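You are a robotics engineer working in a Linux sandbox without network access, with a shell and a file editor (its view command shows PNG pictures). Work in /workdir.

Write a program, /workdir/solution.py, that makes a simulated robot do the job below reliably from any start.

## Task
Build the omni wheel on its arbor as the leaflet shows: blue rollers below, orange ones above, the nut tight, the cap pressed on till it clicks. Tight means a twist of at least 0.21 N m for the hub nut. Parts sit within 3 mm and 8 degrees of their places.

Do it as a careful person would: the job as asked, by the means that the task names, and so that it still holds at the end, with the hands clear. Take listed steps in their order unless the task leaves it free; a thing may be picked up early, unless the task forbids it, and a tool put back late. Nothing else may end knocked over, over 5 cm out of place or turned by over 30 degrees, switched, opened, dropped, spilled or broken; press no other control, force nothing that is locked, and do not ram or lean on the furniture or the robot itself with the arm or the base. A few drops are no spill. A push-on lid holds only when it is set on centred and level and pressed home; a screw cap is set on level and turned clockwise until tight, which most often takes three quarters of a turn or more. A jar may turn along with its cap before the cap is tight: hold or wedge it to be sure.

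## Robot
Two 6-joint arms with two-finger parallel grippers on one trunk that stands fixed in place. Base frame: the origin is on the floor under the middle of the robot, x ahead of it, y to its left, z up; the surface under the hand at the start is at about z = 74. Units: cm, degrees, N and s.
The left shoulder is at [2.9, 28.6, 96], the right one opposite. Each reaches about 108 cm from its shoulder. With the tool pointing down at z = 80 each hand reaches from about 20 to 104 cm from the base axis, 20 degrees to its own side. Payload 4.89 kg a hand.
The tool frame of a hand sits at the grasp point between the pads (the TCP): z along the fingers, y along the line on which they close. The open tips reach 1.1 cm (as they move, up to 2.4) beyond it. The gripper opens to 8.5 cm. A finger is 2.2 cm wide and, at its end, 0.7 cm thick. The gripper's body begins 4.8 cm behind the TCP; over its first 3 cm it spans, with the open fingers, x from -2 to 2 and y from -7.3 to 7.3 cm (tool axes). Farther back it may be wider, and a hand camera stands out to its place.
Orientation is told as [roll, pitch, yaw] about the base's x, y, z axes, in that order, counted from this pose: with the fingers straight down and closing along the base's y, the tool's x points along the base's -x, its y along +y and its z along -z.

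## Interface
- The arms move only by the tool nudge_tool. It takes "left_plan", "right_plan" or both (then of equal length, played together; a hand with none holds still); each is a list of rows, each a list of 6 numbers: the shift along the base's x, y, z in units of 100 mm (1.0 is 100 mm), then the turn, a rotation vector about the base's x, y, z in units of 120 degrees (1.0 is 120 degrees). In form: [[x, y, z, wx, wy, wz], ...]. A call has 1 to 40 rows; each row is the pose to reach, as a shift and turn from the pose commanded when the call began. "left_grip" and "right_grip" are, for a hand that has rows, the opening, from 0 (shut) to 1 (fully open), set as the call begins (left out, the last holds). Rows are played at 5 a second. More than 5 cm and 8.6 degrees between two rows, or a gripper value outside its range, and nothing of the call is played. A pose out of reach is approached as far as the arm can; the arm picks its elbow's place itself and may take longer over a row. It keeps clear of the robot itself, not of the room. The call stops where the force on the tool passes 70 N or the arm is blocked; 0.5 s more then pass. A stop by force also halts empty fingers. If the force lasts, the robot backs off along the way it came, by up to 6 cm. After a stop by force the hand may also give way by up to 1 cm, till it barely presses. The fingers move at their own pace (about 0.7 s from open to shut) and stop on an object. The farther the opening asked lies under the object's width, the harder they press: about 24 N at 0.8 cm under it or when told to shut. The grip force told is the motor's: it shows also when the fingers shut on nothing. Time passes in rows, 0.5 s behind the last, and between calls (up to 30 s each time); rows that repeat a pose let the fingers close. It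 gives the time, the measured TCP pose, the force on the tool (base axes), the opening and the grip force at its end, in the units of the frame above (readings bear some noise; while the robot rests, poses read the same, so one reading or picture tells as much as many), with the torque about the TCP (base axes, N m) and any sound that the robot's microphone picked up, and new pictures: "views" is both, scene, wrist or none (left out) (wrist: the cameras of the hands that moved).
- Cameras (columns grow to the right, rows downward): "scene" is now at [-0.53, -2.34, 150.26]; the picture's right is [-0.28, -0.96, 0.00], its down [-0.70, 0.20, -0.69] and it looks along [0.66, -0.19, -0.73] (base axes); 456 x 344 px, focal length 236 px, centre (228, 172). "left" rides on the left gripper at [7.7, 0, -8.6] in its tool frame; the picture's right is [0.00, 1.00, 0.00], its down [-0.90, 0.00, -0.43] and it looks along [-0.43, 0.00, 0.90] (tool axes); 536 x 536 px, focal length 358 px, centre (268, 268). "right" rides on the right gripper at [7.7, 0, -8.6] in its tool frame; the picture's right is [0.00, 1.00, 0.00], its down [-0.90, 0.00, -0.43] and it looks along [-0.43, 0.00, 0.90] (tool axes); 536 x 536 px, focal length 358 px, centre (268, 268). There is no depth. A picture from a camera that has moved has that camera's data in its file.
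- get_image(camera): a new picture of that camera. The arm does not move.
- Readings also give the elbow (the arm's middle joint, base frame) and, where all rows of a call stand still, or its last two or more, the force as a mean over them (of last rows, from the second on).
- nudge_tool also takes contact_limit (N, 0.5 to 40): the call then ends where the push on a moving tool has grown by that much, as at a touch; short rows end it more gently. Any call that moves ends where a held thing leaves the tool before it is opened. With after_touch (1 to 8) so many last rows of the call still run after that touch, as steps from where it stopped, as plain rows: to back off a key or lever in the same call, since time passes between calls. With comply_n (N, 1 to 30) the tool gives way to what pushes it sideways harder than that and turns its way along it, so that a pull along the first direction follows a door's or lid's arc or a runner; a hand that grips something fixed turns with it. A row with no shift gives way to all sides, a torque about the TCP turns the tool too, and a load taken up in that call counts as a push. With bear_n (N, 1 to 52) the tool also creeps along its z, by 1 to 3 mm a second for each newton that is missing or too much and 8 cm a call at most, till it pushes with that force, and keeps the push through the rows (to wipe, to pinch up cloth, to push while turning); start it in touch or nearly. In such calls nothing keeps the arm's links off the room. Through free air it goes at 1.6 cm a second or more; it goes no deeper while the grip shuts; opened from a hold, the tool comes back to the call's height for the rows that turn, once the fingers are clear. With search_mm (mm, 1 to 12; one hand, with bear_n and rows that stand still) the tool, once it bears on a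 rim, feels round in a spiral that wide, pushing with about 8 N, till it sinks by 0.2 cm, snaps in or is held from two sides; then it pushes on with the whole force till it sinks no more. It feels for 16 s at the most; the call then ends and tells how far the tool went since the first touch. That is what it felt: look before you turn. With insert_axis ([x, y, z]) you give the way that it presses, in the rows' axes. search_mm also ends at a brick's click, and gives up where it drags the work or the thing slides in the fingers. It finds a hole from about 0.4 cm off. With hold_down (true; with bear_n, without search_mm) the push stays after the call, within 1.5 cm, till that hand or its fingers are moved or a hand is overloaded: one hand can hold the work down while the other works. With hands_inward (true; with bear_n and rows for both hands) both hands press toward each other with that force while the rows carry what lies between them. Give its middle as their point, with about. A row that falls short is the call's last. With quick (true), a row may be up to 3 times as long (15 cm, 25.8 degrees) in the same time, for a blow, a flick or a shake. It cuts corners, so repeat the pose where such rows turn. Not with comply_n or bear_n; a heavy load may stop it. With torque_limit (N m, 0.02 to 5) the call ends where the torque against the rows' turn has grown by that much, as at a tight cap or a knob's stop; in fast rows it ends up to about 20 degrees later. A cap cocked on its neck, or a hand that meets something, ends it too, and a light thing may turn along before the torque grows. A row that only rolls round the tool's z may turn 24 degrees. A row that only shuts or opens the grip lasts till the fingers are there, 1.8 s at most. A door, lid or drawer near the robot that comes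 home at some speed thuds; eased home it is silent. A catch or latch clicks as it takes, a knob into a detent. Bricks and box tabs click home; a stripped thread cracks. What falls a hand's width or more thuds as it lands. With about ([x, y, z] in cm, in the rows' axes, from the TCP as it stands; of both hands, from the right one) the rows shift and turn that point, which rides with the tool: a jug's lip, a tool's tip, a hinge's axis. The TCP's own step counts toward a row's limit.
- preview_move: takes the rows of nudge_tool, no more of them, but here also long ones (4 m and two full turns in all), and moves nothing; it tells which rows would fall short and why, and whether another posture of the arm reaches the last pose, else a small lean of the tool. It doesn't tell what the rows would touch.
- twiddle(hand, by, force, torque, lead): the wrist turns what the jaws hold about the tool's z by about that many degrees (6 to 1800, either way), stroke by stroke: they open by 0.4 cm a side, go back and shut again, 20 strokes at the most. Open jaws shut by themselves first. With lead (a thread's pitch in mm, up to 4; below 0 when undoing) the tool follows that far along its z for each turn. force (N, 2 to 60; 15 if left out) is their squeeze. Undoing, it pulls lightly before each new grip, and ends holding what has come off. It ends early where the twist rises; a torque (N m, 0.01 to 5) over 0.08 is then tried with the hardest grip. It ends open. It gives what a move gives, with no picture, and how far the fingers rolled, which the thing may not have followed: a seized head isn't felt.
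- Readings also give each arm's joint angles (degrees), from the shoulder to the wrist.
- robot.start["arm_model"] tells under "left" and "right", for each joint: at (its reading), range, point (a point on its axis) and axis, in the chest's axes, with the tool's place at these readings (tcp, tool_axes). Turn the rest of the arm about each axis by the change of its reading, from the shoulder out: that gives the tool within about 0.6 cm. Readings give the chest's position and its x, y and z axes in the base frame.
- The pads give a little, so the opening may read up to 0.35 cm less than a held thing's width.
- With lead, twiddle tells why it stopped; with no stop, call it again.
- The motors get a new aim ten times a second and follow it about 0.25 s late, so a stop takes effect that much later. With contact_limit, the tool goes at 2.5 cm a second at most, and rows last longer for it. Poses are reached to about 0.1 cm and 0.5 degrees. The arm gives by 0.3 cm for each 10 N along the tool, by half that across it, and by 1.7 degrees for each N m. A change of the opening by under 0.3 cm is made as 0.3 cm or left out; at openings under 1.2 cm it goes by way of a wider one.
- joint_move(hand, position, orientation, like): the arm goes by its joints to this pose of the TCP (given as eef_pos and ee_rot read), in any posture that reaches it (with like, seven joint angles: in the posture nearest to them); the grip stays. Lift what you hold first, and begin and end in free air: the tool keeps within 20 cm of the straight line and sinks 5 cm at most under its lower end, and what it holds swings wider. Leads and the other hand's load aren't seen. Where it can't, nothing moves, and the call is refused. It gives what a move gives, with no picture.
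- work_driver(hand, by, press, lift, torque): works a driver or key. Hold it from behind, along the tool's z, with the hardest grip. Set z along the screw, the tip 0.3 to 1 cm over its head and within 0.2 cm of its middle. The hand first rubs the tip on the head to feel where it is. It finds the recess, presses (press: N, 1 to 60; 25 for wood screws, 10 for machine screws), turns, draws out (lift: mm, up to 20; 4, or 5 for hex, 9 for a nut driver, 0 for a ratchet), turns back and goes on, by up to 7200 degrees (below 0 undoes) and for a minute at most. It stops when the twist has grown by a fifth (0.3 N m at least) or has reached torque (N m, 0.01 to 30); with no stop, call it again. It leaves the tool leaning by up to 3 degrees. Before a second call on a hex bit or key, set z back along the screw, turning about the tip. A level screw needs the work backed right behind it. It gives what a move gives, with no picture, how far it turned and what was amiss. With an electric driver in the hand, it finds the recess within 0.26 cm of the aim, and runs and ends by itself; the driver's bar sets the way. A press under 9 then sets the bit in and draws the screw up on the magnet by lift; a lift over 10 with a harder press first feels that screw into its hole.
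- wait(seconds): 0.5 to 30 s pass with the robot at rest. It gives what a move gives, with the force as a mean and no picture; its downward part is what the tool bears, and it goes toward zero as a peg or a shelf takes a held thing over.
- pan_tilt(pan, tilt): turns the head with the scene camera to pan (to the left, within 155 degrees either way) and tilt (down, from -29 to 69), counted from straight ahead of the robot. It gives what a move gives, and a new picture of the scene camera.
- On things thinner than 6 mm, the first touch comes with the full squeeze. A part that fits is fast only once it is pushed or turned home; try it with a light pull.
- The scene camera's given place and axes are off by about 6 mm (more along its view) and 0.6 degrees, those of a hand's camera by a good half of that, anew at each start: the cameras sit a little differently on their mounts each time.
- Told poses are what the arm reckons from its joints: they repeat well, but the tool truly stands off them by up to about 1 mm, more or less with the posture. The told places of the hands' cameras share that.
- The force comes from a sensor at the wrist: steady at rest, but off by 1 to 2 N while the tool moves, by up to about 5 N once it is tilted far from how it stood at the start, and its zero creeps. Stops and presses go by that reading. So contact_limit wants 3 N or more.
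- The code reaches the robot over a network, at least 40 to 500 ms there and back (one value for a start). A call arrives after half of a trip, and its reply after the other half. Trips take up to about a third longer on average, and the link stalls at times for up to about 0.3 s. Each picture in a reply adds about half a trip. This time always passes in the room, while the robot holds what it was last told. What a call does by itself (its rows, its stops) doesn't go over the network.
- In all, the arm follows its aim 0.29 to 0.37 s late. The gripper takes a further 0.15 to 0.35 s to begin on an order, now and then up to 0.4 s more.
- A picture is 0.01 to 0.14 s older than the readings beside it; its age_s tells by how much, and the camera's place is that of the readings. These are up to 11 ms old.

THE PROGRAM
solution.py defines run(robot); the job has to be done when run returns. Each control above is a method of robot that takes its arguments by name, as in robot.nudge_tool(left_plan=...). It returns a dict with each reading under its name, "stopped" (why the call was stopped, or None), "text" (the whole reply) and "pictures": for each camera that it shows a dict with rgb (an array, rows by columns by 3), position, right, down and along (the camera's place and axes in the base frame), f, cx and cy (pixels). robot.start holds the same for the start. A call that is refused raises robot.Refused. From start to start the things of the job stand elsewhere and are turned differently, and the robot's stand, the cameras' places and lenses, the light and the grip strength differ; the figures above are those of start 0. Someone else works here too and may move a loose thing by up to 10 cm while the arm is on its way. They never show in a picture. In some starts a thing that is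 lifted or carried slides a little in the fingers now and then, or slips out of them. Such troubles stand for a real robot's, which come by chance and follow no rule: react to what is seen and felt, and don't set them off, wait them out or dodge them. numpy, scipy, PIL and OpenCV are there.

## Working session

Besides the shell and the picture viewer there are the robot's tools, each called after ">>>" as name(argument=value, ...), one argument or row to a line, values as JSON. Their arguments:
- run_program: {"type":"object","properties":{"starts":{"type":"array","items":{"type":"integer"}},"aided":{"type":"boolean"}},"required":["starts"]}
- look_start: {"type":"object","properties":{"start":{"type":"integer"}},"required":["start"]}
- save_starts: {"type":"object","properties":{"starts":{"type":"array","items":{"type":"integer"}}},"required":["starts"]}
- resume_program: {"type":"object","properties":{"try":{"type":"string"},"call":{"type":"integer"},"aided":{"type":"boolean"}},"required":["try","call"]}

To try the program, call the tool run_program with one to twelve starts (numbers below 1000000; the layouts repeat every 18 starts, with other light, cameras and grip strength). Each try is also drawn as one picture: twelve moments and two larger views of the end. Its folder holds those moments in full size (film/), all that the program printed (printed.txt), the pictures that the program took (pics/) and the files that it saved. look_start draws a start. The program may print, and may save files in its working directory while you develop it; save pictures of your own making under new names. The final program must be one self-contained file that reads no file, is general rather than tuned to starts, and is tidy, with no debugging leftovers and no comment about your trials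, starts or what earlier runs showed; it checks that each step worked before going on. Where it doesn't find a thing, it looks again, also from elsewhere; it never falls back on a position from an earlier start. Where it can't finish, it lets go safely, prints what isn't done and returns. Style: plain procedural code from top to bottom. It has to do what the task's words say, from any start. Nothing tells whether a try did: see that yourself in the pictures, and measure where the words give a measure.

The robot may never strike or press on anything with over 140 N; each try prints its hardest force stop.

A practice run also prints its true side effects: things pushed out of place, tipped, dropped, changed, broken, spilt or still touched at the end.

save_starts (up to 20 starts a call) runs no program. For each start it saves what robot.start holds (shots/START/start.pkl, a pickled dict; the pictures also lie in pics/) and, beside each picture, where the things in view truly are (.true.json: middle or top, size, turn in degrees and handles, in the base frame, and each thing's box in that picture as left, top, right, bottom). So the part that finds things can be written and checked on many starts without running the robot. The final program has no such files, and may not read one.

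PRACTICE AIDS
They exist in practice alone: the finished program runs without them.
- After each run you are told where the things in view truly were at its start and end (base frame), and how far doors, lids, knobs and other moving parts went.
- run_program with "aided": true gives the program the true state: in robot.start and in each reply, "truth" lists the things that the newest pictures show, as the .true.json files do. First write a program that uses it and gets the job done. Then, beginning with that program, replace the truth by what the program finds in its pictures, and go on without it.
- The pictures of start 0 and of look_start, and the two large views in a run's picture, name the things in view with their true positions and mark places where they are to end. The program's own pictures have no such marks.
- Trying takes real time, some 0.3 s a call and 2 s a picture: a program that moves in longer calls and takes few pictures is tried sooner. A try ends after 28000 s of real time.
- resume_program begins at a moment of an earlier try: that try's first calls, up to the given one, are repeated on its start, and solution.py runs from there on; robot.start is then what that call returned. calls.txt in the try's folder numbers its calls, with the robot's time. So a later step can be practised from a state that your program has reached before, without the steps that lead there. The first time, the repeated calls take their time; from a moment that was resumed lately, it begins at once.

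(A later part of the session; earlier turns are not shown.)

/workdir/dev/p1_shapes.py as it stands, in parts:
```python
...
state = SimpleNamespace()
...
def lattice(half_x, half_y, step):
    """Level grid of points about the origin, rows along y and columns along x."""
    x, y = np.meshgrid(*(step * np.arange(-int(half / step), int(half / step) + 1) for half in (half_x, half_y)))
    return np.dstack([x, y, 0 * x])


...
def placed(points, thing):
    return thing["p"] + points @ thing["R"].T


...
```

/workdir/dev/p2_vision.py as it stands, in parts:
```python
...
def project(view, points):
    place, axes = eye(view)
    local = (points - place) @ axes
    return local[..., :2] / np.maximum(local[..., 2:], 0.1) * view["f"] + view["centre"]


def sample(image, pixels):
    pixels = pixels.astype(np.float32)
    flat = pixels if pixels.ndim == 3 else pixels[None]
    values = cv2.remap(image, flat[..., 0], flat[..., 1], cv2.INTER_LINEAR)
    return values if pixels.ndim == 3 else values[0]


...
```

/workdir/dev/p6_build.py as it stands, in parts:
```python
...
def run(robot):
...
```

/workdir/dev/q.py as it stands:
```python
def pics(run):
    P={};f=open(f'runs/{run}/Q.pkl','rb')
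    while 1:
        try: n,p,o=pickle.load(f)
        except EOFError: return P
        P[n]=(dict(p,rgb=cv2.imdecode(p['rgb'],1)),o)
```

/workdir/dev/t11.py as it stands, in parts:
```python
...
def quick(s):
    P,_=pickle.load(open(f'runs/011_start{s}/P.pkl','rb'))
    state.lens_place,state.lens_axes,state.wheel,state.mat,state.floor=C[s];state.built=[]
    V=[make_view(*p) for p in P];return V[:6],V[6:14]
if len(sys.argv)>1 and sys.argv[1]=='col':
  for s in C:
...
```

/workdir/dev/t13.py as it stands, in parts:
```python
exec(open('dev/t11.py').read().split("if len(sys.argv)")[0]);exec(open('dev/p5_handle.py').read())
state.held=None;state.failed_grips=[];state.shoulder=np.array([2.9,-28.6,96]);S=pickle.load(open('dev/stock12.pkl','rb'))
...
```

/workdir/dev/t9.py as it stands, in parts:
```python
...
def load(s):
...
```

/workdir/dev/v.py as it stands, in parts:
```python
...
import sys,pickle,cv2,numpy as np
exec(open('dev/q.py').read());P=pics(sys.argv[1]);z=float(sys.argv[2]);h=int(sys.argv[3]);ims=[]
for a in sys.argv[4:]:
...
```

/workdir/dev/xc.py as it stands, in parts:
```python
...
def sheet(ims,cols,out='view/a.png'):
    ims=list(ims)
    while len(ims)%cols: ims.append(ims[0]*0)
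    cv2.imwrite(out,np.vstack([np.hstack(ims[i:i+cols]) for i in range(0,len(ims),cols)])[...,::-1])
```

>>> run_program(
  starts=[1,2,3,4,8,9,12,13],
)

```text
start 1: the program ran to its end; ended at 1044 s after 401 calls; force stops 0; side effects: none; picture: runs/014_start1/film.png
truly, at the start (base frame, cm): middle carrier middle [83.1, -9.5, 75.2], turned -32.0 degrees; wheel cover middle [85.2, -49.7, 75.0], turned 179.0 degrees; blue roller middle [79.6, 1.8, 75.2], turned 34.0 degrees; blue roller middle [58.7, -10.3, 75.2], turned 97.0 degrees; blue roller middle [89.0, -34.7, 75.2], turned 138.0 degrees; blue roller middle [78.9, -34.9, 75.2], turned -172.0 degrees; blue roller middle [66.8, -53.1, 75.2], turned 137.0 degrees; orange roller middle [61.7, -23.8, 75.2], turned 146.0 degrees; orange roller middle [61.2, -33.2, 75.2], turned 111.0 degrees; orange roller middle [68.6, -28.3, 75.7], turned 144.0 degrees; orange roller middle [62.1, -47.1, 75.2], turned -37.0 degrees; orange roller middle [60.4, -41.6, 75.2], turned -2.0 degrees; hub washer middle [61.0, -17.5, 75.5], turned -90.0 degrees; hub cap middle [76.2, -41.4, 74.9], turned -105.0 degrees; blade fuse middle [73.5, 20.0, 75.9], turned -90.0 degrees; network module middle [66.5, 26.5, 75.8], turned -90.0 degrees
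truly, at the end (base frame, cm): middle carrier middle [80.5, -24.5, 79.3], turned -17.0 degrees; wheel cover middle [80.5, -24.4, 81.1], turned -161.0 degrees; blue roller middle [84.1, -21.7, 77.8], turned -53.0 degrees; blue roller middle [76.0, -24.6, 77.8], turned 91.0 degrees; blue roller middle [79.0, -20.2, 77.8], turned -161.0 degrees; orange roller middle [76.8, -21.9, 79.9], turned -125.0 degrees; orange roller middle [82.0, -28.7, 79.9], turned -161.0 degrees; orange roller middle [85.0, -24.4, 79.9], turned 92.0 degrees; orange roller middle [76.9, -27.2, 79.9], turned -53.0 degrees; orange roller middle [81.8, -20.2, 79.9], turned -17.0 degrees; hub washer middle [80.5, -24.5, 82.0], turned -89.0 degrees; hub nut middle [80.5, -24.5, 82.7], turned -22.0 degrees; hub cap middle [80.5, -24.5, 84.1], turned -105.0 degrees; lower carrier middle [80.6, -24.5, 80.1], turned -89.0 degrees; cooling fan middle [63.5, 43.5, 77.0], turned -90.0 degrees; leaflet middle [107.0, -24.2, 87.3], turned -79.0 degrees
Not finished: the cap was not pressed on till it clicked. Still to be fitted: .

start 2: the program ran to its end; ended at 1067 s after 420 calls; force stops 0; side effects: none; picture: runs/014_start2/film.png
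truly, at the start (base frame, cm): middle carrier middle [87.8, 12.3, 75.2], turned 74.0 degrees; wheel cover middle [85.2, -37.1, 75.0], turned 17.0 degrees; blue roller middle [61.1, 3.7, 75.2], turned 159.0 degrees; blue roller middle [77.1, -23.8, 75.2], turned 17.0 degrees; blue roller middle [59.8, -26.7, 75.2], turned 39.0 degrees; blue roller middle [56.6, -36.7, 75.2], turned -123.0 degrees; blue roller middle [62.2, -14.1, 75.2], turned -100.0 degrees; orange roller middle [56.6, -2.0, 75.2], turned 102.0 degrees; orange roller middle [85.6, -1.2, 75.2], turned 173.0 degrees; orange roller middle [72.1, -44.3, 75.0], turned -10.0 degrees; orange roller middle [69.3, -11.8, 75.7], turned -41.0 degrees; orange roller middle [75.8, -38.1, 75.2], turned -96.0 degrees; hub washer middle [61.0, -7.5, 75.5], turned -90.0 degrees; hub nut middle [78.9, 1.5, 74.7], turned -41.0 degrees; hub cap middle [90.4, -23.3, 74.9], turned 134.0 degrees; lower carrier middle [80.6, -14.5, 80.1], turned -90.0 degrees
truly, at the end (base frame, cm): middle carrier middle [80.5, -14.4, 79.3], turned 56.0 degrees; wheel cover middle [80.5, -14.6, 81.1], turned -16.0 degrees; blue roller middle [84.1, -11.7, 77.8], turned 128.0 degrees; blue roller middle [84.2, -17.0, 77.8], turned 55.0 degrees; blue roller middle [79.0, -10.2, 77.8], turned 19.0 degrees; blue roller middle [79.2, -18.8, 77.8], turned 163.0 degrees; orange roller middle [76.7, -12.0, 79.9], turned -124.0 degrees; orange roller middle [81.7, -10.1, 79.9], turned 164.0 degrees; orange roller middle [82.0, -18.7, 79.9], turned 20.0 degrees; orange roller middle [85.0, -14.2, 79.9], turned -88.0 degrees; orange roller middle [77.0, -17.2, 79.9], turned 128.0 degrees; hub washer middle [80.5, -14.4, 82.0], turned -89.0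 degrees; hub nut middle [80.5, -14.5, 82.7], turned -60.0 degrees; hub cap middle [80.5, -14.5, 84.1], turned 133.0 degrees; lower carrier middle [80.6, -14.5, 80.1], turned -88.0 degrees; leaflet middle [105.5, -19.4, 87.3], turned -94.0 degrees
Not finished: the cap was not pressed on till it clicked. Still to be fitted: .

start 3: the program ran to its end; ended at 878 s after 333 calls; force stops 0; side effects: none; picture: runs/014_start3/film.png
truly, at the start (base frame, cm): middle carrier middle [82.6, 3.4, 75.2], turned -72.0 degrees; wheel cover middle [83.1, -46.8, 75.0], turned 13.0 degrees; blue roller middle [61.4, -27.3, 75.2], turned 32.0 degrees; blue roller middle [61.9, -9.7, 75.2], turned -53.0 degrees; blue roller middle [78.6, -11.5, 75.2], turned -5.0 degrees; blue roller middle [80.8, -35.9, 75.2], turned 128.0 degrees; blue roller middle [62.4, -0.7, 75.2], turned -168.0 degrees; orange roller middle [65.0, -44.5, 75.2], turned 107.0 degrees; orange roller middle [61.1, -37.8, 75.2], turned 3.0 degrees; orange roller middle [72.5, -40.3, 75.4], turned 26.0 degrees; orange roller middle [58.0, -49.5, 75.2], turned 175.0 degrees; orange roller middle [64.8, -50.7, 75.2], turned 134.0 degrees; hub washer middle [61.0, -17.5, 75.5], turned -90.0 degrees; hub nut middle [89.9, -29.1, 74.7], turned 166.0 degrees; hub cap middle [86.3, -36.5, 74.9], turned 47.0 degrees; network module middle [66.5, 26.5, 75.8], turned -90.0 degrees
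truly, at the end (base frame, cm): middle carrier middle [80.5, -24.5, 79.3], turned -88.0 degrees; wheel cover middle [80.5, -24.6, 81.1], turned -17.0 degrees; blue roller middle [76.0, -24.7, 77.8], turned 92.0 degrees; blue roller middle [84.2, -27.1, 77.8], turned 56.0 degrees; blue roller middle [79.3, -28.8, 77.8], turned 163.0 degrees; blue roller middle [79.0, -20.2, 77.8], turned -160.0 degrees; orange roller middle [82.0, -28.7, 79.9], turned -160.0 degrees; orange roller middle [81.8, -20.2, 79.9], turned -16.0 degrees; orange roller middle [85.0, -24.3, 79.9], turned -88.0 degrees; orange roller middle [76.8, -22.0, 79.9], turned -124.0 degrees; orange roller middle [77.0, -27.2, 79.9], turned 128.0 degrees; hub washer middle [80.5, -24.5, 82.0], turned -89.0 degrees; hub nut middle [80.5, -24.5, 82.7], turned 131.0 degrees; hub cap middle [86.3, -36.5, 74.9], turned 47.0 degrees; lower carrier middle [80.6, -24.5, 80.1], turned -88.0 degrees; cooling fan middle [63.5, 43.5, 77.0], turned -90.0 degrees
Not finished: the nut could not be screwed down tight. Still to be fitted: nut, cap.

start 4: the program ran to its end; ended at 888 s after 346 calls; force stops 0; side effects: none; picture: runs/014_start4/film.png
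truly, at the start (base frame, cm): middle carrier middle [88.8, 14.3, 75.2], turned 159.0 degrees; wheel cover middle [79.7, -43.1, 75.0], turned 89.0 degrees; blue roller middle [61.2, -16.5, 75.2], turned 92.0 degrees; blue roller middle [71.3, 13.8, 75.2], turned -26.0 degrees; blue roller middle [60.7, -2.0, 75.2], turned 178.0 degrees; blue roller middle [87.4, 4.0, 75.2], turned -171.0 degrees; blue roller middle [61.1, 3.3, 75.2], turned -174.0 degrees; orange roller middle [82.8, -1.7, 75.2], turned 53.0 degrees; orange roller middle [60.9, -33.0, 75.2], turned 15.0 degrees; orange roller middle [90.3, -19.0, 75.2], turned -143.0 degrees; orange roller middle [69.8, -14.9, 75.2], turned 160.0 degrees; orange roller middle [87.8, -31.7, 75.2], turned 146.0 degrees; hub washer middle [61.0, -7.5, 75.5], turned -90.0 degrees; hub nut middle [80.1, -26.0, 74.7], turned 19.0 degrees; hub cap middle [77.8, -4.1, 74.9], turned -48.0 degrees; network module middle [66.5, 36.5, 75.8], turned -90.0 degrees
truly, at the end (base frame, cm): middle carrier middle [80.5, -14.5, 79.3], turned 125.0 degrees; wheel cover middle [80.6, -14.6, 81.1], turned 53.0 degrees; blue roller middle [79.1, -18.8, 77.8], turned 162.0 degrees; blue roller middle [76.0, -14.4, 77.8], turned -91.0 degrees; blue roller middle [84.2, -11.8, 77.8], turned 125.0 degrees; blue roller middle [84.1, -17.1, 77.8], turned -126.0 degrees; blue roller middle [79.2, -10.2, 77.8], turned -163.0 degrees; orange roller middle [76.9, -17.1, 79.9], turned -55.0 degrees; orange roller middle [81.9, -10.2, 79.9], turned -19.0 degrees; orange roller middle [81.9, -18.8, 79.9], turned -163.0 degrees; orange roller middle [85.0, -14.5, 79.9], turned -91.0 degrees; orange roller middle [76.9, -11.8, 79.9], turned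 -127.0 degrees; hub washer middle [80.6, -14.5, 82.0], turned -93.0 degrees; hub nut middle [80.5, -14.5, 82.7], turned 1.0 degrees; hub cap middle [80.5, -14.5, 84.1], turned -65.0 degrees; lower carrier middle [80.6, -14.5, 80.1], turned -91.0 degrees
Not finished: the cap was not pressed on till it clicked. Still to be fitted: .

start 8: the program ran to its end; ended at 872 s after 347 calls; force stops 0; side effects: none; picture: runs/014_start8/film.png
truly, at the start (base frame, cm): middle carrier middle [81.2, 2.3, 75.2], turned -17.0 degrees; wheel cover middle [84.0, -42.9, 75.0], turned -117.0 degrees; blue roller middle [57.6, -21.3, 75.2], turned 97.0 degrees; blue roller middle [58.3, 0.4, 75.2], turned 44.0 degrees; blue roller middle [89.7, -30.3, 75.2], turned 81.0 degrees; blue roller middle [70.3, -18.5, 75.2], turned 173.0 degrees; orange roller middle [70.4, -12.8, 75.7], turned -153.0 degrees; orange roller middle [63.7, -23.3, 75.2], turned -27.0 degrees; orange roller middle [73.6, -42.0, 75.2], turned 73.0 degrees; orange roller middle [54.9, -31.0, 75.0], turned 104.0 degrees; orange roller middle [60.9, -40.3, 75.2], turned 159.0 degrees; hub washer middle [61.0, -12.5, 75.5], turned -90.0 degrees; hub nut middle [89.3, -23.5, 74.7], turned -79.0 degrees; hub cap middle [84.2, -30.0, 74.9], turned -144.0 degrees; blade fuse middle [73.5, 25.0, 75.9], turned -90.0 degrees; network module middle [66.5, 31.5, 75.8], turned -90.0 degrees
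truly, at the end (base frame, cm): middle carrier middle [80.5, -19.5, 79.3], turned -17.0 degrees; wheel cover middle [80.4, -19.5, 81.1], turned -89.0 degrees; blue roller middle [79.1, -15.2, 77.8], turned -161.0 degrees; blue roller middle [84.1, -16.7, 77.8], turned -54.0 degrees; blue roller middle [79.2, -23.8, 77.8], turned -18.0 degrees; blue roller middle [84.2, -22.1, 77.8], turned -126.0 degrees; orange roller middle [85.0, -19.3, 79.9], turned -89.0 degrees; orange roller middle [76.8, -16.9, 79.9], turned 55.0 degrees; orange roller middle [82.1, -23.6, 79.9], turned -161.0 degrees; orange roller middle [77.0, -22.2, 79.9], turned 128.0 degrees; orange roller middle [81.8, -15.1, 79.9], turned 163.0 degrees; hub washer middle [80.5, -19.4, 82.0], turned -90.0 degrees; hub nut middle [80.5, -19.5, 82.7], turned -103.0 degrees; hub cap middle [80.5, -19.5, 84.1], turned -155.0 degrees; lower carrier middle [80.6, -19.5, 80.1], turned -90.0 degrees; leaflet middle [103.8, -11.4, 87.3], turned -92.0 degrees
Not finished: the cap was not pressed on till it clicked. Still to be fitted: .

start 9: the program ran to its end; ended at 1113 s after 466 calls; force stops 0; side effects: none; picture: runs/014_start9/film.png
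truly, at the start (base frame, cm): middle carrier middle [71.8, 2.6, 75.2], turned -117.0 degrees; wheel cover middle [71.1, -35.6, 75.0], turned -74.0 degrees; blue roller middle [63.8, 13.7, 75.2], turned 130.0 degrees; blue roller middle [51.9, 13.7, 75.2], turned 49.0 degrees; blue roller middle [57.0, -7.8, 75.7], turned 1.0 degrees; blue roller middle [52.2, -38.4, 75.2], turned 169.0 degrees; blue roller middle [50.8, -0.9, 75.2], turned -122.0 degrees; orange roller middle [51.0, -14.1, 75.2], turned 85.0 degrees; orange roller middle [55.1, -21.2, 75.4], turned -174.0 degrees; orange roller middle [49.3, -32.9, 75.2], turned -162.0 degrees; orange roller middle [58.0, -16.2, 75.4], turned 96.0 degrees; orange roller middle [64.5, -16.6, 75.2], turned 96.0 degrees; hub washer middle [51.0, -7.5, 75.5], turned -90.0 degrees; hub nut middle [49.2, 6.6, 74.7], turned 142.0 degrees; hub cap middle [72.6, -25.2, 74.9], turned 26.0 degrees; blade fuse middle [63.5, 30.0, 75.9], turned -90.0 degrees
truly, at the end (base frame, cm): middle carrier middle [70.5, -14.5, 79.3], turned -89.0 degrees; wheel cover middle [70.4, -14.5, 81.1], turned -89.0 degrees; blue roller middle [74.1, -11.8, 77.8], turned 127.0 degrees; blue roller middle [69.2, -18.8, 77.8], turned -17.0 degrees; blue roller middle [74.2, -17.1, 77.8], turned -125.0 degrees; blue roller middle [68.9, -10.3, 77.8], turned -161.0 degrees; orange roller middle [66.8, -12.0, 79.9], turned 56.0 degrees; orange roller middle [71.9, -18.8, 79.9], turned -161.0 degrees; orange roller middle [71.8, -10.3, 79.9], turned 163.0 degrees; orange roller middle [67.0, -17.3, 79.9], turned 127.0 degrees; orange roller middle [75.0, -14.4, 79.9], turned -89.0 degrees; hub washer middle [70.5, -14.6, 82.0], turned -89.0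 degrees; hub nut middle [70.5, -14.5, 82.7], turned 118.0 degrees; hub cap middle [70.5, -14.5, 84.1], turned 23.0 degrees; lower carrier middle [70.6, -14.5, 80.1], turned -89.0 degrees; network module middle [56.5, 36.5, 75.8], turned -90.0 degrees
Not finished: the cap was not pressed on till it clicked. Still to be fitted: .

start 12: the program ran to its end; ended at 818 s after 419 calls; force stops 0; side effects: none; picture: runs/014_start12/film.png
truly, at the start (base frame, cm): middle carrier middle [80.6, 7.6, 75.2], turned 179.0 degrees; wheel cover middle [84.8, -41.7, 75.0], turned -164.0 degrees; blue roller middle [69.6, -25.1, 75.7], turned -63.0 degrees; blue roller middle [64.1, 2.5, 75.2], turned -147.0 degrees; blue roller middle [60.6, -5.3, 75.2], turned 47.0 degrees; blue roller middle [63.6, -21.2, 75.2], turned 123.0 degrees; blue roller middle [56.7, -24.5, 75.2], turned 131.0 degrees; orange roller middle [59.5, -41.0, 75.2], turned -175.0 degrees; orange roller middle [74.5, -44.4, 75.2], turned -68.0 degrees; orange roller middle [60.6, -30.9, 75.2], turned -91.0 degrees; orange roller middle [66.4, -52.8, 75.0], turned -7.0 degrees; hub washer middle [61.0, -12.5, 75.5], turned -90.0 degrees; hub nut middle [61.8, 4.2, 74.7], turned -143.0 degrees; hub cap middle [86.2, -28.8, 74.9], turned -4.0 degrees; network module middle [66.5, 31.5, 75.8], turned -90.0 degrees; blade fuse middle [73.5, 25.0, 75.9], turned -90.0 degrees
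truly, at the end (base frame, cm): middle carrier middle [80.6, 7.6, 75.2], turned 179.0 degrees; blue roller middle [79.1, -23.8, 77.8], turned -17.0 degrees; blue roller middle [63.9, 3.2, 75.2], turned -148.0 degrees; blue roller middle [84.1, -16.9, 77.8], turned -54.0 degrees; blue roller middle [75.9, -19.5, 77.8], turned -90.0 degrees; blue roller middle [79.2, -15.2, 77.8], turned -162.0 degrees; orange roller middle [82.3, -7.3, 75.2], turned 123.0 degrees; hub washer middle [61.0, -12.5, 75.5], turned -90.0 degrees; hub nut middle [61.6, 4.5, 74.7], turned -144.0 degrees; hub cap middle [86.2, -28.8, 74.9], turned -4.0 degrees; blade fuse middle [73.5, 25.0, 75.9], turned -90.0 degrees; blade fuse middle [80.5, 25.0, 75.9], turned -90.0 degrees; cooling fan middle [63.5, 48.5, 77.0], turned -90.0 degrees; network module middle [66.5, 31.5, 75.8], turned -90.0 degrees; lower carrier middle [80.6, -19.5, 80.1], turned -90.0 degrees; processor module middle [73.0, 31.5, 75.8], turned -90.0 degrees
Not finished: one of the blue rollers would not go into its pocket. Still to be fitted: blue, carrier, orange, cover, washer, nut, cap.

start 13: the program ran to its end; ended at 986 s after 477 calls; force stops 0; side effects: none; picture: runs/014_start13/film.png
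truly, at the start (base frame, cm): middle carrier middle [86.5, 10.4, 75.2], turned 98.0 degrees; wheel cover middle [83.5, -27.6, 75.0], turned -107.0 degrees; blue roller middle [65.7, -13.8, 75.2], turned 150.0 degrees; blue roller middle [61.1, 6.5, 75.2], turned -158.0 degrees; blue roller middle [68.2, 11.9, 75.2], turned -42.0 degrees; blue roller middle [62.4, -38.3, 75.2], turned 33.0 degrees; orange roller middle [60.7, 0.5, 75.2], turned 137.0 degrees; orange roller middle [84.0, -39.6, 75.2], turned 51.0 degrees; orange roller middle [60.9, -25.7, 75.2], turned 43.0 degrees; orange roller middle [59.5, -16.2, 75.2], turned -81.0 degrees; orange roller middle [76.6, -40.7, 75.2], turned -60.0 degrees; hub washer middle [61.0, -7.5, 75.5], turned -90.0 degrees; hub nut middle [88.0, -16.7, 74.7], turned -175.0 degrees; hub cap middle [71.8, -15.6, 74.9], turned 81.0 degrees; blade fuse middle [73.5, 30.0, 75.9], turned -90.0 degrees; network module middle [66.5, 36.5, 75.8], turned -90.0 degrees
truly, at the end (base frame, cm): middle carrier middle [80.5, -14.5, 79.3], turned 54.0 degrees; wheel cover middle [80.4, -14.5, 81.1], turned -90.0 degrees; blue roller middle [84.2, -17.1, 77.8], turned 54.0 degrees; blue roller middle [79.2, -10.1, 77.8], turned -163.0 degrees; blue roller middle [79.1, -18.7, 77.8], turned -18.0 degrees; blue roller middle [76.0, -14.5, 77.8], turned 90.0 degrees; orange roller middle [76.9, -11.7, 79.9], turned -126.0 degrees; orange roller middle [76.8, -17.1, 79.9], turned -55.0 degrees; orange roller middle [81.9, -10.2, 79.9], turned -19.0 degrees; orange roller middle [85.0, -14.5, 79.9], turned 90.0 degrees; orange roller middle [81.9, -18.7, 79.9], turned 17.0 degrees; hub washer middle [80.5, -14.4, 82.0], turned -90.0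 degrees; hub nut middle [88.0, -16.7, 74.7], turned -175.0 degrees; hub cap middle [71.8, -15.6, 74.9], turned 81.0 degrees; lower carrier middle [80.6, -14.5, 80.1], turned -90.0 degrees; leaflet middle [106.8, -5.5, 87.3], turned -92.0 degrees
Not finished: the nut would not go onto the stud. Still to be fitted: nut, cap.
```

```bash
cd /workdir; for s in 1 2 4 8 9; do tail -8 runs/014_start$s/log.txt | grep -v dump | cut -c1-420 | grep -e height -e bear -e SEAT -e "\['" -e '\["' | sed 's/right joints allow[^"]*//' | tail -5; echo; done; grep "grasp.*cap" runs/014_start*/log.txt | cut -c1-170
```

```text
1867 #391   height 0.24 lat [-0.02  0.  ]
1880 #392   * nudge_tool {'bear_n': 35} stop: None ['heard: snap'] F [-6.4, -2.7, 35.0] T [0.17, 0.29, 0.01] o 1.76
1880 #392      ["", 'heard: snap']
1880 #392   height -0.44 lat [ 0.03 -0.03]
1913 #400 SEATED cap [ 80.56 -24.43  84.81] ax [-0.042  0.016  0.999] yaw 37.6 s0.84 n123 [-0.02  0.03  0.08]

1857 #410   height 0.22 lat [0.02 0.02]
1870 #411   * nudge_tool {'bear_n': 35} stop: None ['heard: snap'] F [-5.0, -0.7, 33.9] T [0.03, 0.17, 0.05] o 1.8
1870 #411      ["", 'heard: snap', 'hardest press of base, trunk or arm so far: 66 N', 'stops so far: 5']
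1870 #411   height -0.44 lat [ 0.14 -0.01]
1903 #419 SEATED cap [ 80.38 -14.53  84.66] ax [-0.031  0.04   0.999] yaw 38.0 s0.67 n123 [-0.05  0.09  0.06]

1853 #336   height 0.21 lat [-0.06 -0.04]
1866 #337   * nudge_tool {'bear_n': 35} stop: None ['heard: snap'] F [-5.1, -3.2, 33.5] T [0.09, 0.32, 0.0] o 1.76
1866 #337      ["", 'heard: snap']
1866 #337   height -0.54 lat [ 0.03 -0.1 ]
1896 #345 SEATED cap [ 80.44 -14.46  84.68] ax [-0.031  0.022  0.999] yaw 35.3 s0.75 n126 [-0.02  0.02  0.07]

1598 #337   height 0.22 lat [-0.01  0.  ]
1608 #338   * nudge_tool {'bear_n': 35} stop: None ['heard: snap'] F [-5.3, -1.9, 31.3] T [-0.08, -0.06, 0.04] o 1.72
1608 #338      ["", 'heard: snap']
1608 #338   height -0.48 lat [ 0.08 -0.02]
1633 #346 SEATED cap [ 80.51 -19.43  84.75] ax [-0.039  0.031  0.999] yaw 37.7 s0.78 n123 [-0.03  0.03  0.03]

2022 #456   height 0.22 lat [ 0.05 -0.04]
2034 #457   * nudge_tool {'bear_n': 35} stop: None ['heard: snap'] F [-5.5, -1.3, 35.1] T [-0.03, 0.27, -0.02] o 1.76
2034 #457      ["", 'heard: snap']
2034 #457   height -0.52 lat [ 0.16 -0.09]
2064 #465 SEATED cap [ 70.39 -14.44  84.62] ax [-0.036  0.033  0.999] yaw 37.1 s0.59 n121 [0.01 0.07 0.03]

runs/014_start1/log.txt:1850 #387 grasp True [ 76.28 -41.4   77.12] yaw -0 lean [-0. -0.] o3.2 m0.50 c0.00 open 1.76 held cap [-0.02 -0.01  1.41] ax [-0.005 -0.003 -1.   
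runs/014_start2/log.txt:1841 #406 grasp True [ 90.35 -23.37  76.98] yaw -0 lean [-0. -0.] o3.2 m0.50 c0.00 open 1.8 held cap [-0.07  0.04  1.42] ax [-0.004  0.    -1.   ]
runs/014_start4/log.txt:1835 #332 grasp True [77.75 -4.06 77.  ] yaw 15 lean [-0. -0.] o3.2 m0.49 c0.01 open 1.81 held cap [ 0.04 -0.02  1.48] ax [-0.001  0.    -1.   ] y
runs/014_start8/log.txt:1585 #333 grasp True [ 84.21 -29.91  77.11] yaw 0 lean [-0. -0.] o3.2 m0.50 c0.00 open 1.81 held cap [-0.03  0.02  1.49] ax [-0.001  0.002 -1.   ]
runs/014_start9/log.txt:2006 #452 grasp True [ 72.54 -25.16  76.98] yaw -0 lean [-0. -0.] o3.2 m0.50 c0.00 open 1.76 held cap [-0.04 -0.    1.48] ax [-0.002 -0.001 -1.   
```

```bash
cd /workdir; grep -c "hardest press" runs/014_start*/log.txt; grep -h "stop: " runs/014_start*/log.txt | grep -v "changed by as much" | sed 's/.*stop: //; s/in row [0-9]*//' | cut -c1-100 | sed 's/F \[.*//' | sort | uniq -c | sort -rn; grep -n "stop: " runs/014_start2/log.txt | grep -v -e "changed by as much" -e "sank and" -e twiddle | cut -c1-330
```

```text
runs/014_start1/log.txt:0
runs/014_start12/log.txt:0
runs/014_start13/log.txt:0
runs/014_start2/log.txt:4
runs/014_start3/log.txt:0
runs/014_start4/log.txt:0
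runs/014_start8/log.txt:0
runs/014_start9/log.txt:0
     13 None [] 
      6 the twist at the wrist rose to the torque asked for [] 
      5 None ['heard: snap'] 
      4 stopped  (right hand): the arm was blocked (forearm on something outside); the commanded pose is now
      1 stopped  (right hand): the held thing left the tool; the commanded pose is now the measured one [] F
      1 stopped  (right hand): the held thing left the tool; the commanded pose is now the measured one ['he
      1 stopped  (right hand): the arm was blocked; the commanded pose is now the measured one [] 
      1 stopped  (right hand): it sank and bears again, or is held from two sides; the commanded pose is now
106: 635 #198   * nudge_tool {'right_grip': 0.39999999999999997} stop: stopped in row 1 (right hand): the arm was blocked; the commanded pose is now the measured one [] F [-0.7, -0.3, 0.1] T [0.05, -0.13, 0.0] o 3.44
109: 649 #202   * nudge_tool {} stop: stopped in row 2 (right hand): the arm was blocked (forearm on something outside); the commanded pose is now t [] F [-0.3, -0.4, -0.1] T [0.06, -0.04, -0.02] o 1.92
116: 724 #226   * nudge_tool {'right_grip': 0.39999999999999997} stop: stopped in row 13 (right hand): the arm was blocked (forearm on something outside); the commanded pose is now  [] F [0.0, -0.6, 0.0] T [0.07, -0.02, 0.01] o 3.44
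119: 728 #228   * nudge_tool {'right_grip': 0.39999999999999997} stop: stopped in row 6 (right hand): the arm was blocked (forearm on something outside); the commanded pose is now t [] F [0.3, -0.5, 0.0] T [0.07, 0.03, -0.01] o 3.44
120: 736 #230   * nudge_tool {'right_grip': 0.0} stop: stopped in row 1 (right hand): the arm was blocked (forearm on something outside); the commanded pose is now t [] F [-0.2, -0.4, 3.0] T [0.06, -0.02, 0.0] o 1.8
209:1870 #411   * nudge_tool {'bear_n': 35} stop: None ['heard: snap'] F [-5.0, -0.7, 33.9] T [0.03, 0.17, 0.05] o 1.8
```

```bash
cd /workdir; sed -n 103,124p runs/014_start2/log.txt | grep -v -e follow -e stock | cut -c1-150; ls runs/014_start2/film; sed -n 196,203p runs/014_start2/calls.txt
```

```text
 618 #193 dump
 633 #197   fit2 orange [ 72.02 -44.31  74.9 ] ax [-0.984  0.175  0.045] yaw 169.9 s0.95 n130 settled False
 635 #198   * nudge_tool {'right_grip': 0.39999999999999997} stop: stopped in row 1 (right hand): the arm was blocked; the commanded pose is now the m
 647 #201 grasp True [ 72.11 -44.33  76.83] yaw -10 lean [0. 3.] o3.4 m0.50 c0.00 open 1.92 held orange [-0.32 -0.03  2.24] ax [ 1.     0.002 -0.007] 
 649 #202   * nudge_tool {} stop: stopped in row 2 (right hand): the arm was blocked (forearm on something outside); the commanded pose is now t [] F 
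 665 #204   * nudge_tool {'contact_limit': 3} stop: stopped in row 13 (right hand): the force on the tool changed by as much as was asked; the command
 669 #206 LAY DOWN
 683 #210   fit2 orange [ 60.75 -38.25  75.2 ] ax [-0.993  0.111  0.035] yaw 173.6 s0.00 n131 settled True
 683 #210   UNCONFIRMED orange [ 60.75 -38.25  75.2 ] ax [-0.994  0.111  0.   ] yaw 173.6 s0.00 n75 False
 724 #226   * nudge_tool {'right_grip': 0.39999999999999997} stop: stopped in row 13 (right hand): the arm was blocked (forearm on something outside);
 725 #227   fit2 orange [ 66.6  -41.45  75.28] ax [ 0.994 -0.091 -0.062] yaw -5.2 s0.96 n127 settled True
 728 #228   * nudge_tool {'right_grip': 0.39999999999999997} stop: stopped in row 6 (right hand): the arm was blocked (forearm on something outside); 
 736 #230   * nudge_tool {'right_grip': 0.0} stop: stopped in row 1 (right hand): the arm was blocked (forearm on something outside); the commanded po
 738 #231 grasp True [ 66.59 -41.73  77.26] yaw -5 lean [ 8. -1.] o3.4 m0.39 c0.11 open 1.8 held orange [ 0.14 -0.05  2.55] ax [-0.999 -0.043  0.003] 
 747 #233   * nudge_tool {'contact_limit': 3} stop: stopped in row 18 (right hand): the force on the tool changed by as much as was asked; the command
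 751 #235 LAY DOWN
00_0s.png
01_33s.png
02_75s.png
03_112s.png
04_165s.png
05_236s.png
06_334s.png
07_471s.png
08_663s.png
09_781s.png
10_959s.png
11_1067s.png
196 437.0 s nudge_tool
197 437.2 s get_image
198 439.3 s nudge_tool
199 444.1 s nudge_tool
200 446.3 s nudge_tool
201 446.5 s get_image
202 447.8 s nudge_tool
203 454.6 s nudge_tool
```

View /workdir/runs/014_start2/film.png

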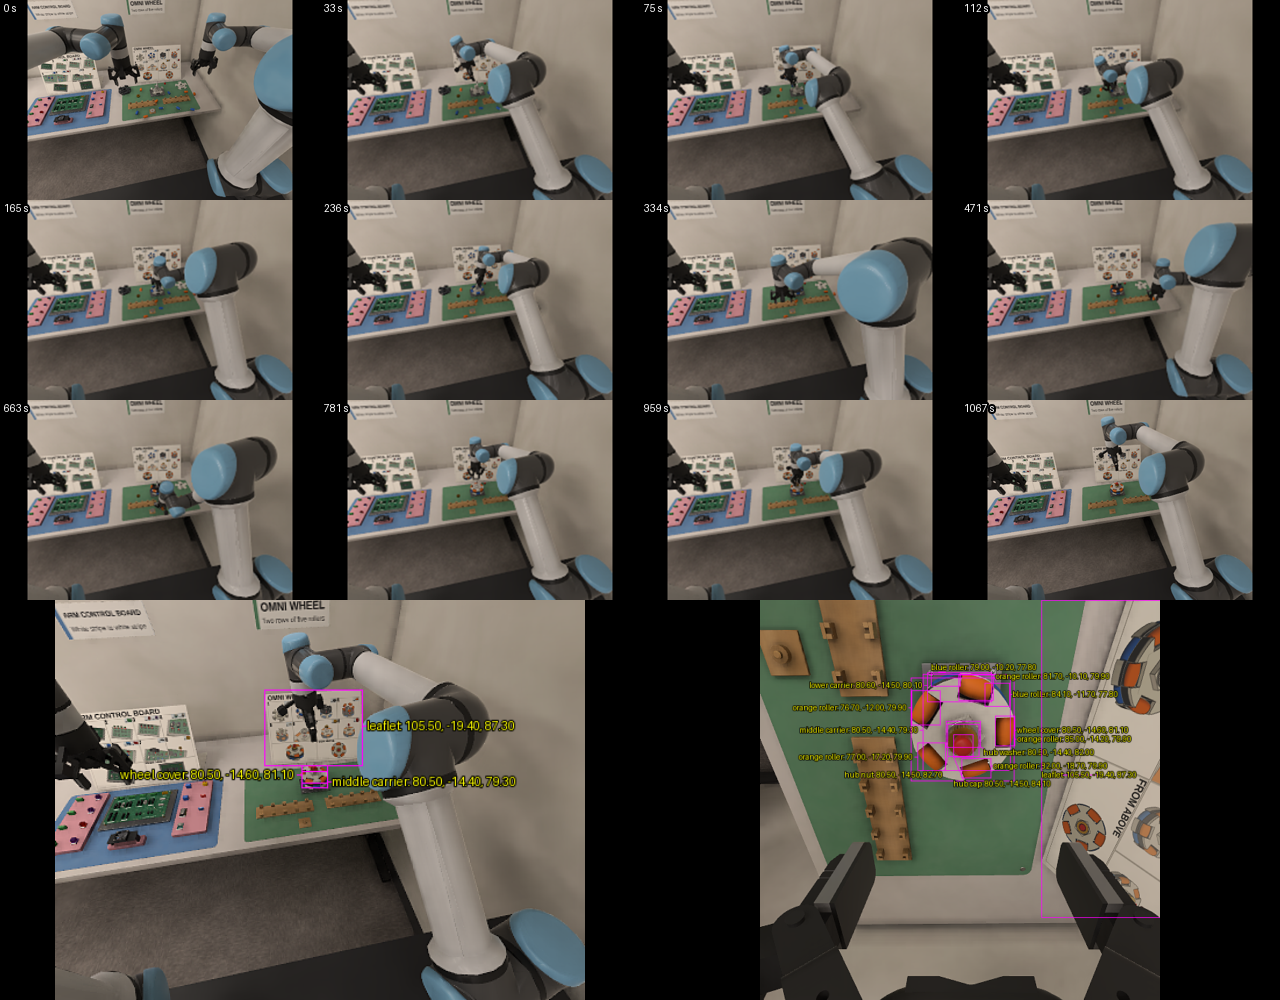

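```bash
cd /workdir; cat > dev/t16.py <<'E'
exec(open('dev/t11.py').read().split("if len(sys.argv)")[0])
ims=[]
for s in C:
    views,close=quick(s);m=state.mat
    g=lattice(16,16,.125)+[0,-m['half'][1]-14,-.2];g=placed(g,m);v=views[5]
    im=np.clip(sample(v['rgb'],project(v,g)),0,255).astype(np.uint8).transpose(1,0,2)[::-1,::-1].copy()
    for k in (0,5,10,15,20,25): cv2.line(im,(16+8*k,0),(16+8*k,14),(255,0,0),1)
    cv2.putText(im,'%d y%.1f'%(s,m['p'][1]-m['half'][1]),(4,245),0,.5,(255,255,0),2);ims.append(im)
sheet(ims,6)
E
python3 dev/t16.py; python3 - <<'E'
import pickle,numpy as np
s=pickle.load(open('/workdir/shots/2/start.pkl','rb'))
m=s['arm_model']['right']
for k in m: print(k,m[k])
E
```

```text
at [-10.07, 4.85, 0.0, 98.81, 103.64, 90.14, -10.1]
range [[-170.0, 170.0], [-95.0, 112.0], [0.0, 0.0], [2.0, 164.0], [-66.0, 273.0], [-170.0, 170.0], [-175.0, 175.0]]
point [[6.0, -42.0, 0.0], [8.41, -28.41, 0.0], [8.41, -28.41, 0.0], [9.66, -41.94, 42.35], [47.16, -48.6, 33.09], [49.38, -36.09, 33.09], [59.22, -37.86, 23.09]]
axis [[0.0, 0.0, 1.0], [0.1748, 0.9846, 0.0], [0.0, 0.0, 0.0], [0.1748, 0.9846, 0.0], [-0.1748, -0.9846, 0.0], [-0.9846, 0.1748, 0.0004], [-0.0008, -0.0023, -1.0]]
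slides [False, False, False, False, False, False, False]
tcp [59.21, -37.9, 8.88]
tool_axes [[-1.0, -0.0006, 0.0008], [-0.0006, 1.0, -0.0023], [-0.0008, -0.0023, -1.0]]
```

View /workdir/view/a.png

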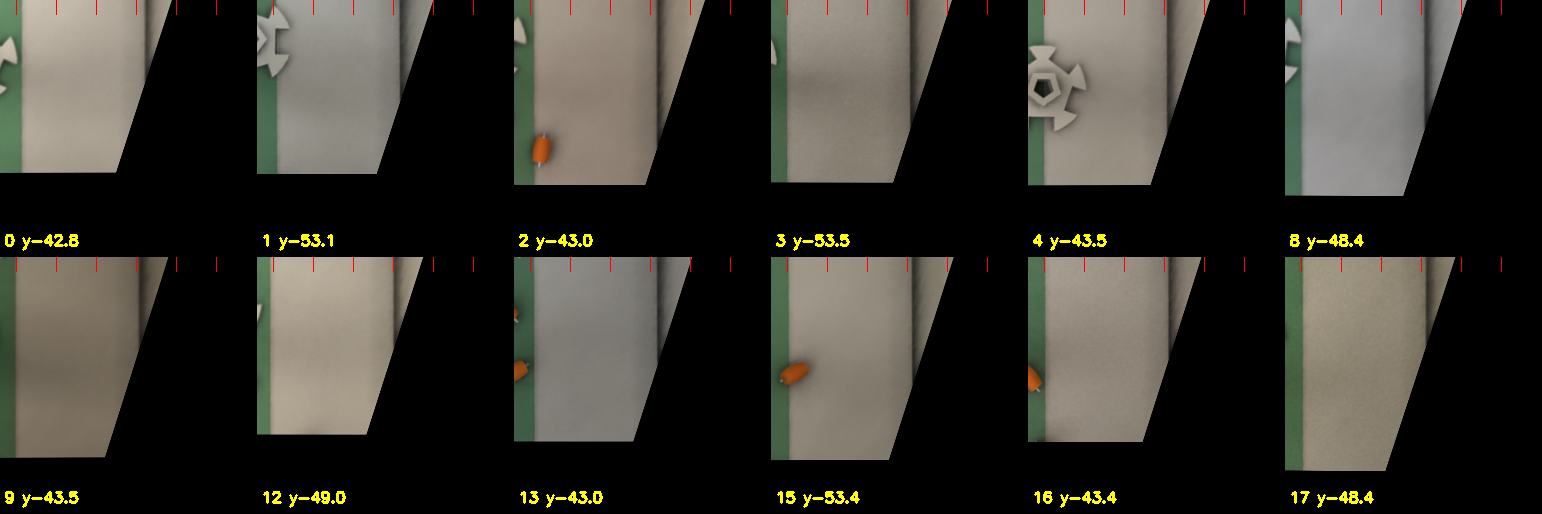

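```bash
cd /workdir; tail -12 runs/014_start3/log.txt | grep -v dump| cut -c1-200; echo; grep -n "nut" runs/014_start13/log.txt | head -9| cut -c1-170; echo; awk '{n=substr($2,2)+0; if(n>=130)print}' runs/014_start12/log.txt | grep -e grasp -e LAY -e UNC -e stop: | cut -c1-190 | head -24
```

```text
1110 #315 carry cover [ 80.51 -24.47  81.91] ax [-0.001 -0.     1.   ] yaw 36.1 s0.83 n339 d [ 0.02  -0.002  0.003] 0.04
1123 #317   * nudge_tool {'contact_limit': 3} stop: stopped in row 14 (right hand): the force on the tool changed by as much as was asked; the commanded pose now  [] F [0.5, 0.6, 0.8] T [-0.13, -0.02,
1123 #317   height 0.88 lat [-0.    0.08]
1358 #318   * twiddle {'hand': 'right', 'by': 1800, 'force': 15, 'torque': 0.3, 'lead': 1.5} stop: None [] F [-0.1, 0.0, 0.3] T [-0.01, -0.01, 0.0] o 4.51
1358 #318      ['fingers rolled: 1050.0', 'strokes: 7']
1565 #322   * twiddle {'hand': 'right', 'by': 1800, 'force': 15, 'torque': 0.3, 'lead': 1.5} stop: None [] F [-0.2, 0.6, 0.5] T [-0.09, -0.04, -0.01] o 4.39
1565 #322      ['fingers rolled: 900.0', 'strokes: 6']
1682 #326   * twiddle {'hand': 'right', 'by': 1800, 'force': 15, 'torque': 0.3, 'lead': 1.5} stop: the twist at the wrist rose to the torque asked for [] F [-0.3, 0.1, 0.6] T [-0.02, -0.04, 0.01] o 4.
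1682 #326      ['fingers rolled: 228.0', 'strokes: 4', 'stopped: the twist at the wrist rose to the torque asked for']
1684 #328   UNCONFIRMED nut [ 80.38 -24.41  83.24] ax [-0.022 -0.     1.   ] yaw 3.5 s0.28 n88 True
1692 #330   * nudge_tool {'contact_limit': 3} stop: stopped in row 8 (right hand): the force on the tool changed by as much as was asked; the commanded pose now l [] F [-0.3, -0.2, 0.8] T [0.03, -0.04
1704 #332 LAY DOWN

140: 907 #260   fit2 nut [ 87.97 -16.74  75.24] ax [ 0.006 -0.017  1.   ] yaw 0.0 s0.65 n160 settled True
141: 907 #260   follow nut [ 87.98 -16.74  75.21] ax [ 0. -0.  1.] yaw 0.0 s0.38 n84 d [ 0.01  0.   -0.  ]
142: 907 #260   UNCONFIRMED nut [ 87.98 -16.74  75.21] ax [ 0. -0.  1.] yaw 0.0 s0.38 n84 False
145: 975 #290   fit2 nut [ 87.95 -16.73  75.27] ax [ 0.009 -0.018  1.   ] yaw -0.0 s0.65 n160 settled True
146: 975 #290   follow nut [ 87.99 -16.71  75.21] ax [0. 0. 1.] yaw -0.0 s0.39 n84 d [ 0.04  0.02 -0.  ]
147: 975 #290   UNCONFIRMED nut [ 87.99 -16.71  75.21] ax [0. 0. 1.] yaw -0.0 s0.39 n84 False
150:1045 #320   fit2 nut [ 87.96 -16.73  75.27] ax [ 0.004 -0.005  1.   ] yaw 0.0 s0.64 n163 settled True
151:1045 #320   follow nut [ 88.   -16.73  75.21] ax [0. 0. 1.] yaw 0.0 s0.38 n84 d [ 0.04  0.   -0.  ]
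152:1045 #320   UNCONFIRMED nut [ 88.   -16.73  75.21] ax [0. 0. 1.] yaw 0.0 s0.38 n84 False

 401 #140 grasp False [ 69.29 -25.45  78.56] yaw -62 lean [ 5. -6.] o3.4 m-0.35 c0.56 open 3.4 held None
 470 #163 grasp False [64.27  2.32 78.13] yaw 32 lean [7. 4.] o3.4 m-0.30 c0.55 open 3.4 held None
 535 #186 grasp False [63.09  2.21 78.15] yaw 33 lean [-0.  0.] o3.4 m-0.52 c0.83 open 3.4 held None
 600 #209 grasp False [64.34  2.39 78.13] yaw 34 lean [7. 4.] o3.4 m-0.55 c0.55 open 3.4 held None
 665 #230 grasp True [ 68.62 -25.34  78.12] yaw -64 lean [  1. -16.] o3.4 m-0.64 c0.45 open 1.81 held blue [-0.02 -0.03  2.62] ax [1.    0.028 0.008] yaw 1.6 s0.76 n51
 677 #232   * nudge_tool {'contact_limit': 3} stop: stopped in row 20 (right hand): the force on the tool changed by as much as was asked; the commanded pose now  [] F [0.2, 0.6, 1.0] T [-0.
 682 #234 LAY DOWN
 702 #242 grasp True [ 60.69 -23.66  77.2 ] yaw 1 lean [-0.  0.] o3.4 m0.50 c0.00 open 1.96 held blue [-0.04 -0.05  1.94] ax [1.    0.028 0.004] yaw 1.6 s0.52 n52
 718 #246   * nudge_tool {'contact_limit': 3} stop: stopped in row 19 (right hand): the force on the tool changed by as much as was asked; the commanded pose now  [] F [-0.8, 1.0, 0.2] T [-0
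 751 #258 grasp False [63.02  2.2  78.15] yaw 32 lean [-0.  0.] o3.4 m-0.64 c0.83 open 3.4 held None
 816 #281 grasp False [62.58  0.81 77.91] yaw 30 lean [23. -8.] o3.4 m-0.80 c1.30 open 3.4 held None
 871 #300   * nudge_tool {'contact_limit': 4} stop: stopped in row 11 (right hand): the force on the tool changed by as much as was asked; the commanded pose now  [] F [0.4, -0.1, 0.8] T [-0
 875 #303 grasp False [65.01  3.43 77.84] yaw 34 lean [-15.  22.] o3.4 m-0.86 c0.99 open 3.4 held None
 937 #326 grasp False [64.41  2.59 77.83] yaw 35 lean [7. 5.] o3.4 m-0.84 c0.40 open 3.4 held None
1001 #349 grasp False [63.88  3.56 78.13] yaw 36 lean [-7. -5.] o2.8 m-0.59 c0.64 open 2.79 held None
1069 #372 grasp False [64.1   3.29 77.17] yaw -51 lean [-0.  0.] o5.6 m-0.36 c0.42 open 5.6 held None
1136 #395 grasp False [63.66  1.33 78.06] yaw 34 lean [12.  8.] o3.4 m-0.65 c0.90 open 3.4 held None
1203 #418 grasp False [63.67  3.38 78.13] yaw 32 lean [-7. -4.] o3.4 m-0.76 c0.55 open 3.4 held None
```

```bash
cd /workdir; cat > dev/v2.py <<'E'
# v2.py zoom half run:n[:cx:cy] ...
import sys,pickle,cv2,numpy as np
exec(open('dev/q.py').read());z=float(sys.argv[1]);h=int(sys.argv[2]);ims=[];cache={}
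for a in sys.argv[3:]:
    run,n,*c=a.split(':');cx,cy=(int(c[0]),int(c[1])) if c else (268,310)
    if run not in cache: cache={run:pics(run)}
    P=cache[run];n=min(P,key=lambda k:abs(k-int(n)))
    im=cv2.copyMakeBorder(P[n][0]['rgb'],300,300,300,300,0)[cy+300-h:cy+300+h,cx+300-h:cx+300+h]
    im=cv2.resize(im,None,fx=z,fy=z,interpolation=cv2.INTER_CUBIC);im=np.clip(255*(im/255)**.8,0,255).astype(np.uint8);cv2.putText(im,run[4:]+' '+str(n),(4,18),0,.5,(255,255,0),2);ims.append(im)
cols=max(1,min(len(ims),int(1500/(2*h*z))))
while len(ims)%cols: ims.append(ims[0]*0)
cv2.imwrite('view/a.png',np.vstack([np.hstack(ims[i:i+cols]) for i in range(0,len(ims),cols)])[...,::-1])
E
awk '{n=substr($2,2)+0; if(n>=134&&n<=326)print}' runs/014_start12/log.txt | grep -e follow | cut -c1-120 | awk 'NR%2==0' | head; python3 dev/v2.py 1.6 90 014_start3:328 014_start13:260:268:260 014_start12:138 014_start12:161 014_start12:184 014_start12:324 014_start12:347 014_start12:370
```

```text
 394 #138   follow blue [ 69.58 -25.2   75.7 ] ax [-0.445  0.895  0.026] yaw 116.4 s0.84 n45 d [-0.03 -0.01 -0.  ]
 465 #161   follow blue [64.02  2.79 75.27] ax [ 0.829  0.56  -0.   ] yaw 34.0 s0.74 n43 d [-0.04  0.13 -0.  ]
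 531 #184   follow blue [64.03  2.79 75.27] ax [ 0.837  0.548 -0.   ] yaw 33.2 s0.45 n11 d [0.06 0.01 0.  ]
 596 #207   follow blue [64.03  2.8  75.27] ax [ 0.84   0.542 -0.   ] yaw 32.8 s0.75 n44 d [-0.09  0.07  0.  ]
 665 #230   follow blue [ 69.36 -25.28  75.63] ax [-0.402  0.91  -0.107] yaw 113.8 s0.76 n51 d [ 0.01  0.01 -0.  ]
 702 #242   follow blue [ 60.72 -23.75  75.27] ax [-1.    0.01  0.  ] yaw 179.4 s0.52 n52 d [ 0.03 -0.09 -0.  ]
 746 #256   follow blue [63.95  2.94 75.27] ax [ 0.85   0.527 -0.   ] yaw 31.8 s0.55 n11 d [0.04 0.18 0.  ]
 812 #279   follow blue [64.16  2.67 75.27] ax [ 0.839  0.544 -0.   ] yaw 32.9 s0.00 n0 d [0. 0. 0.]
 922 #320   follow blue [64.2   2.89 75.27] ax [ 0.82   0.573 -0.   ] yaw 35.0 s0.93 n75 d [-0.01 -0.01 -0.  ]
```

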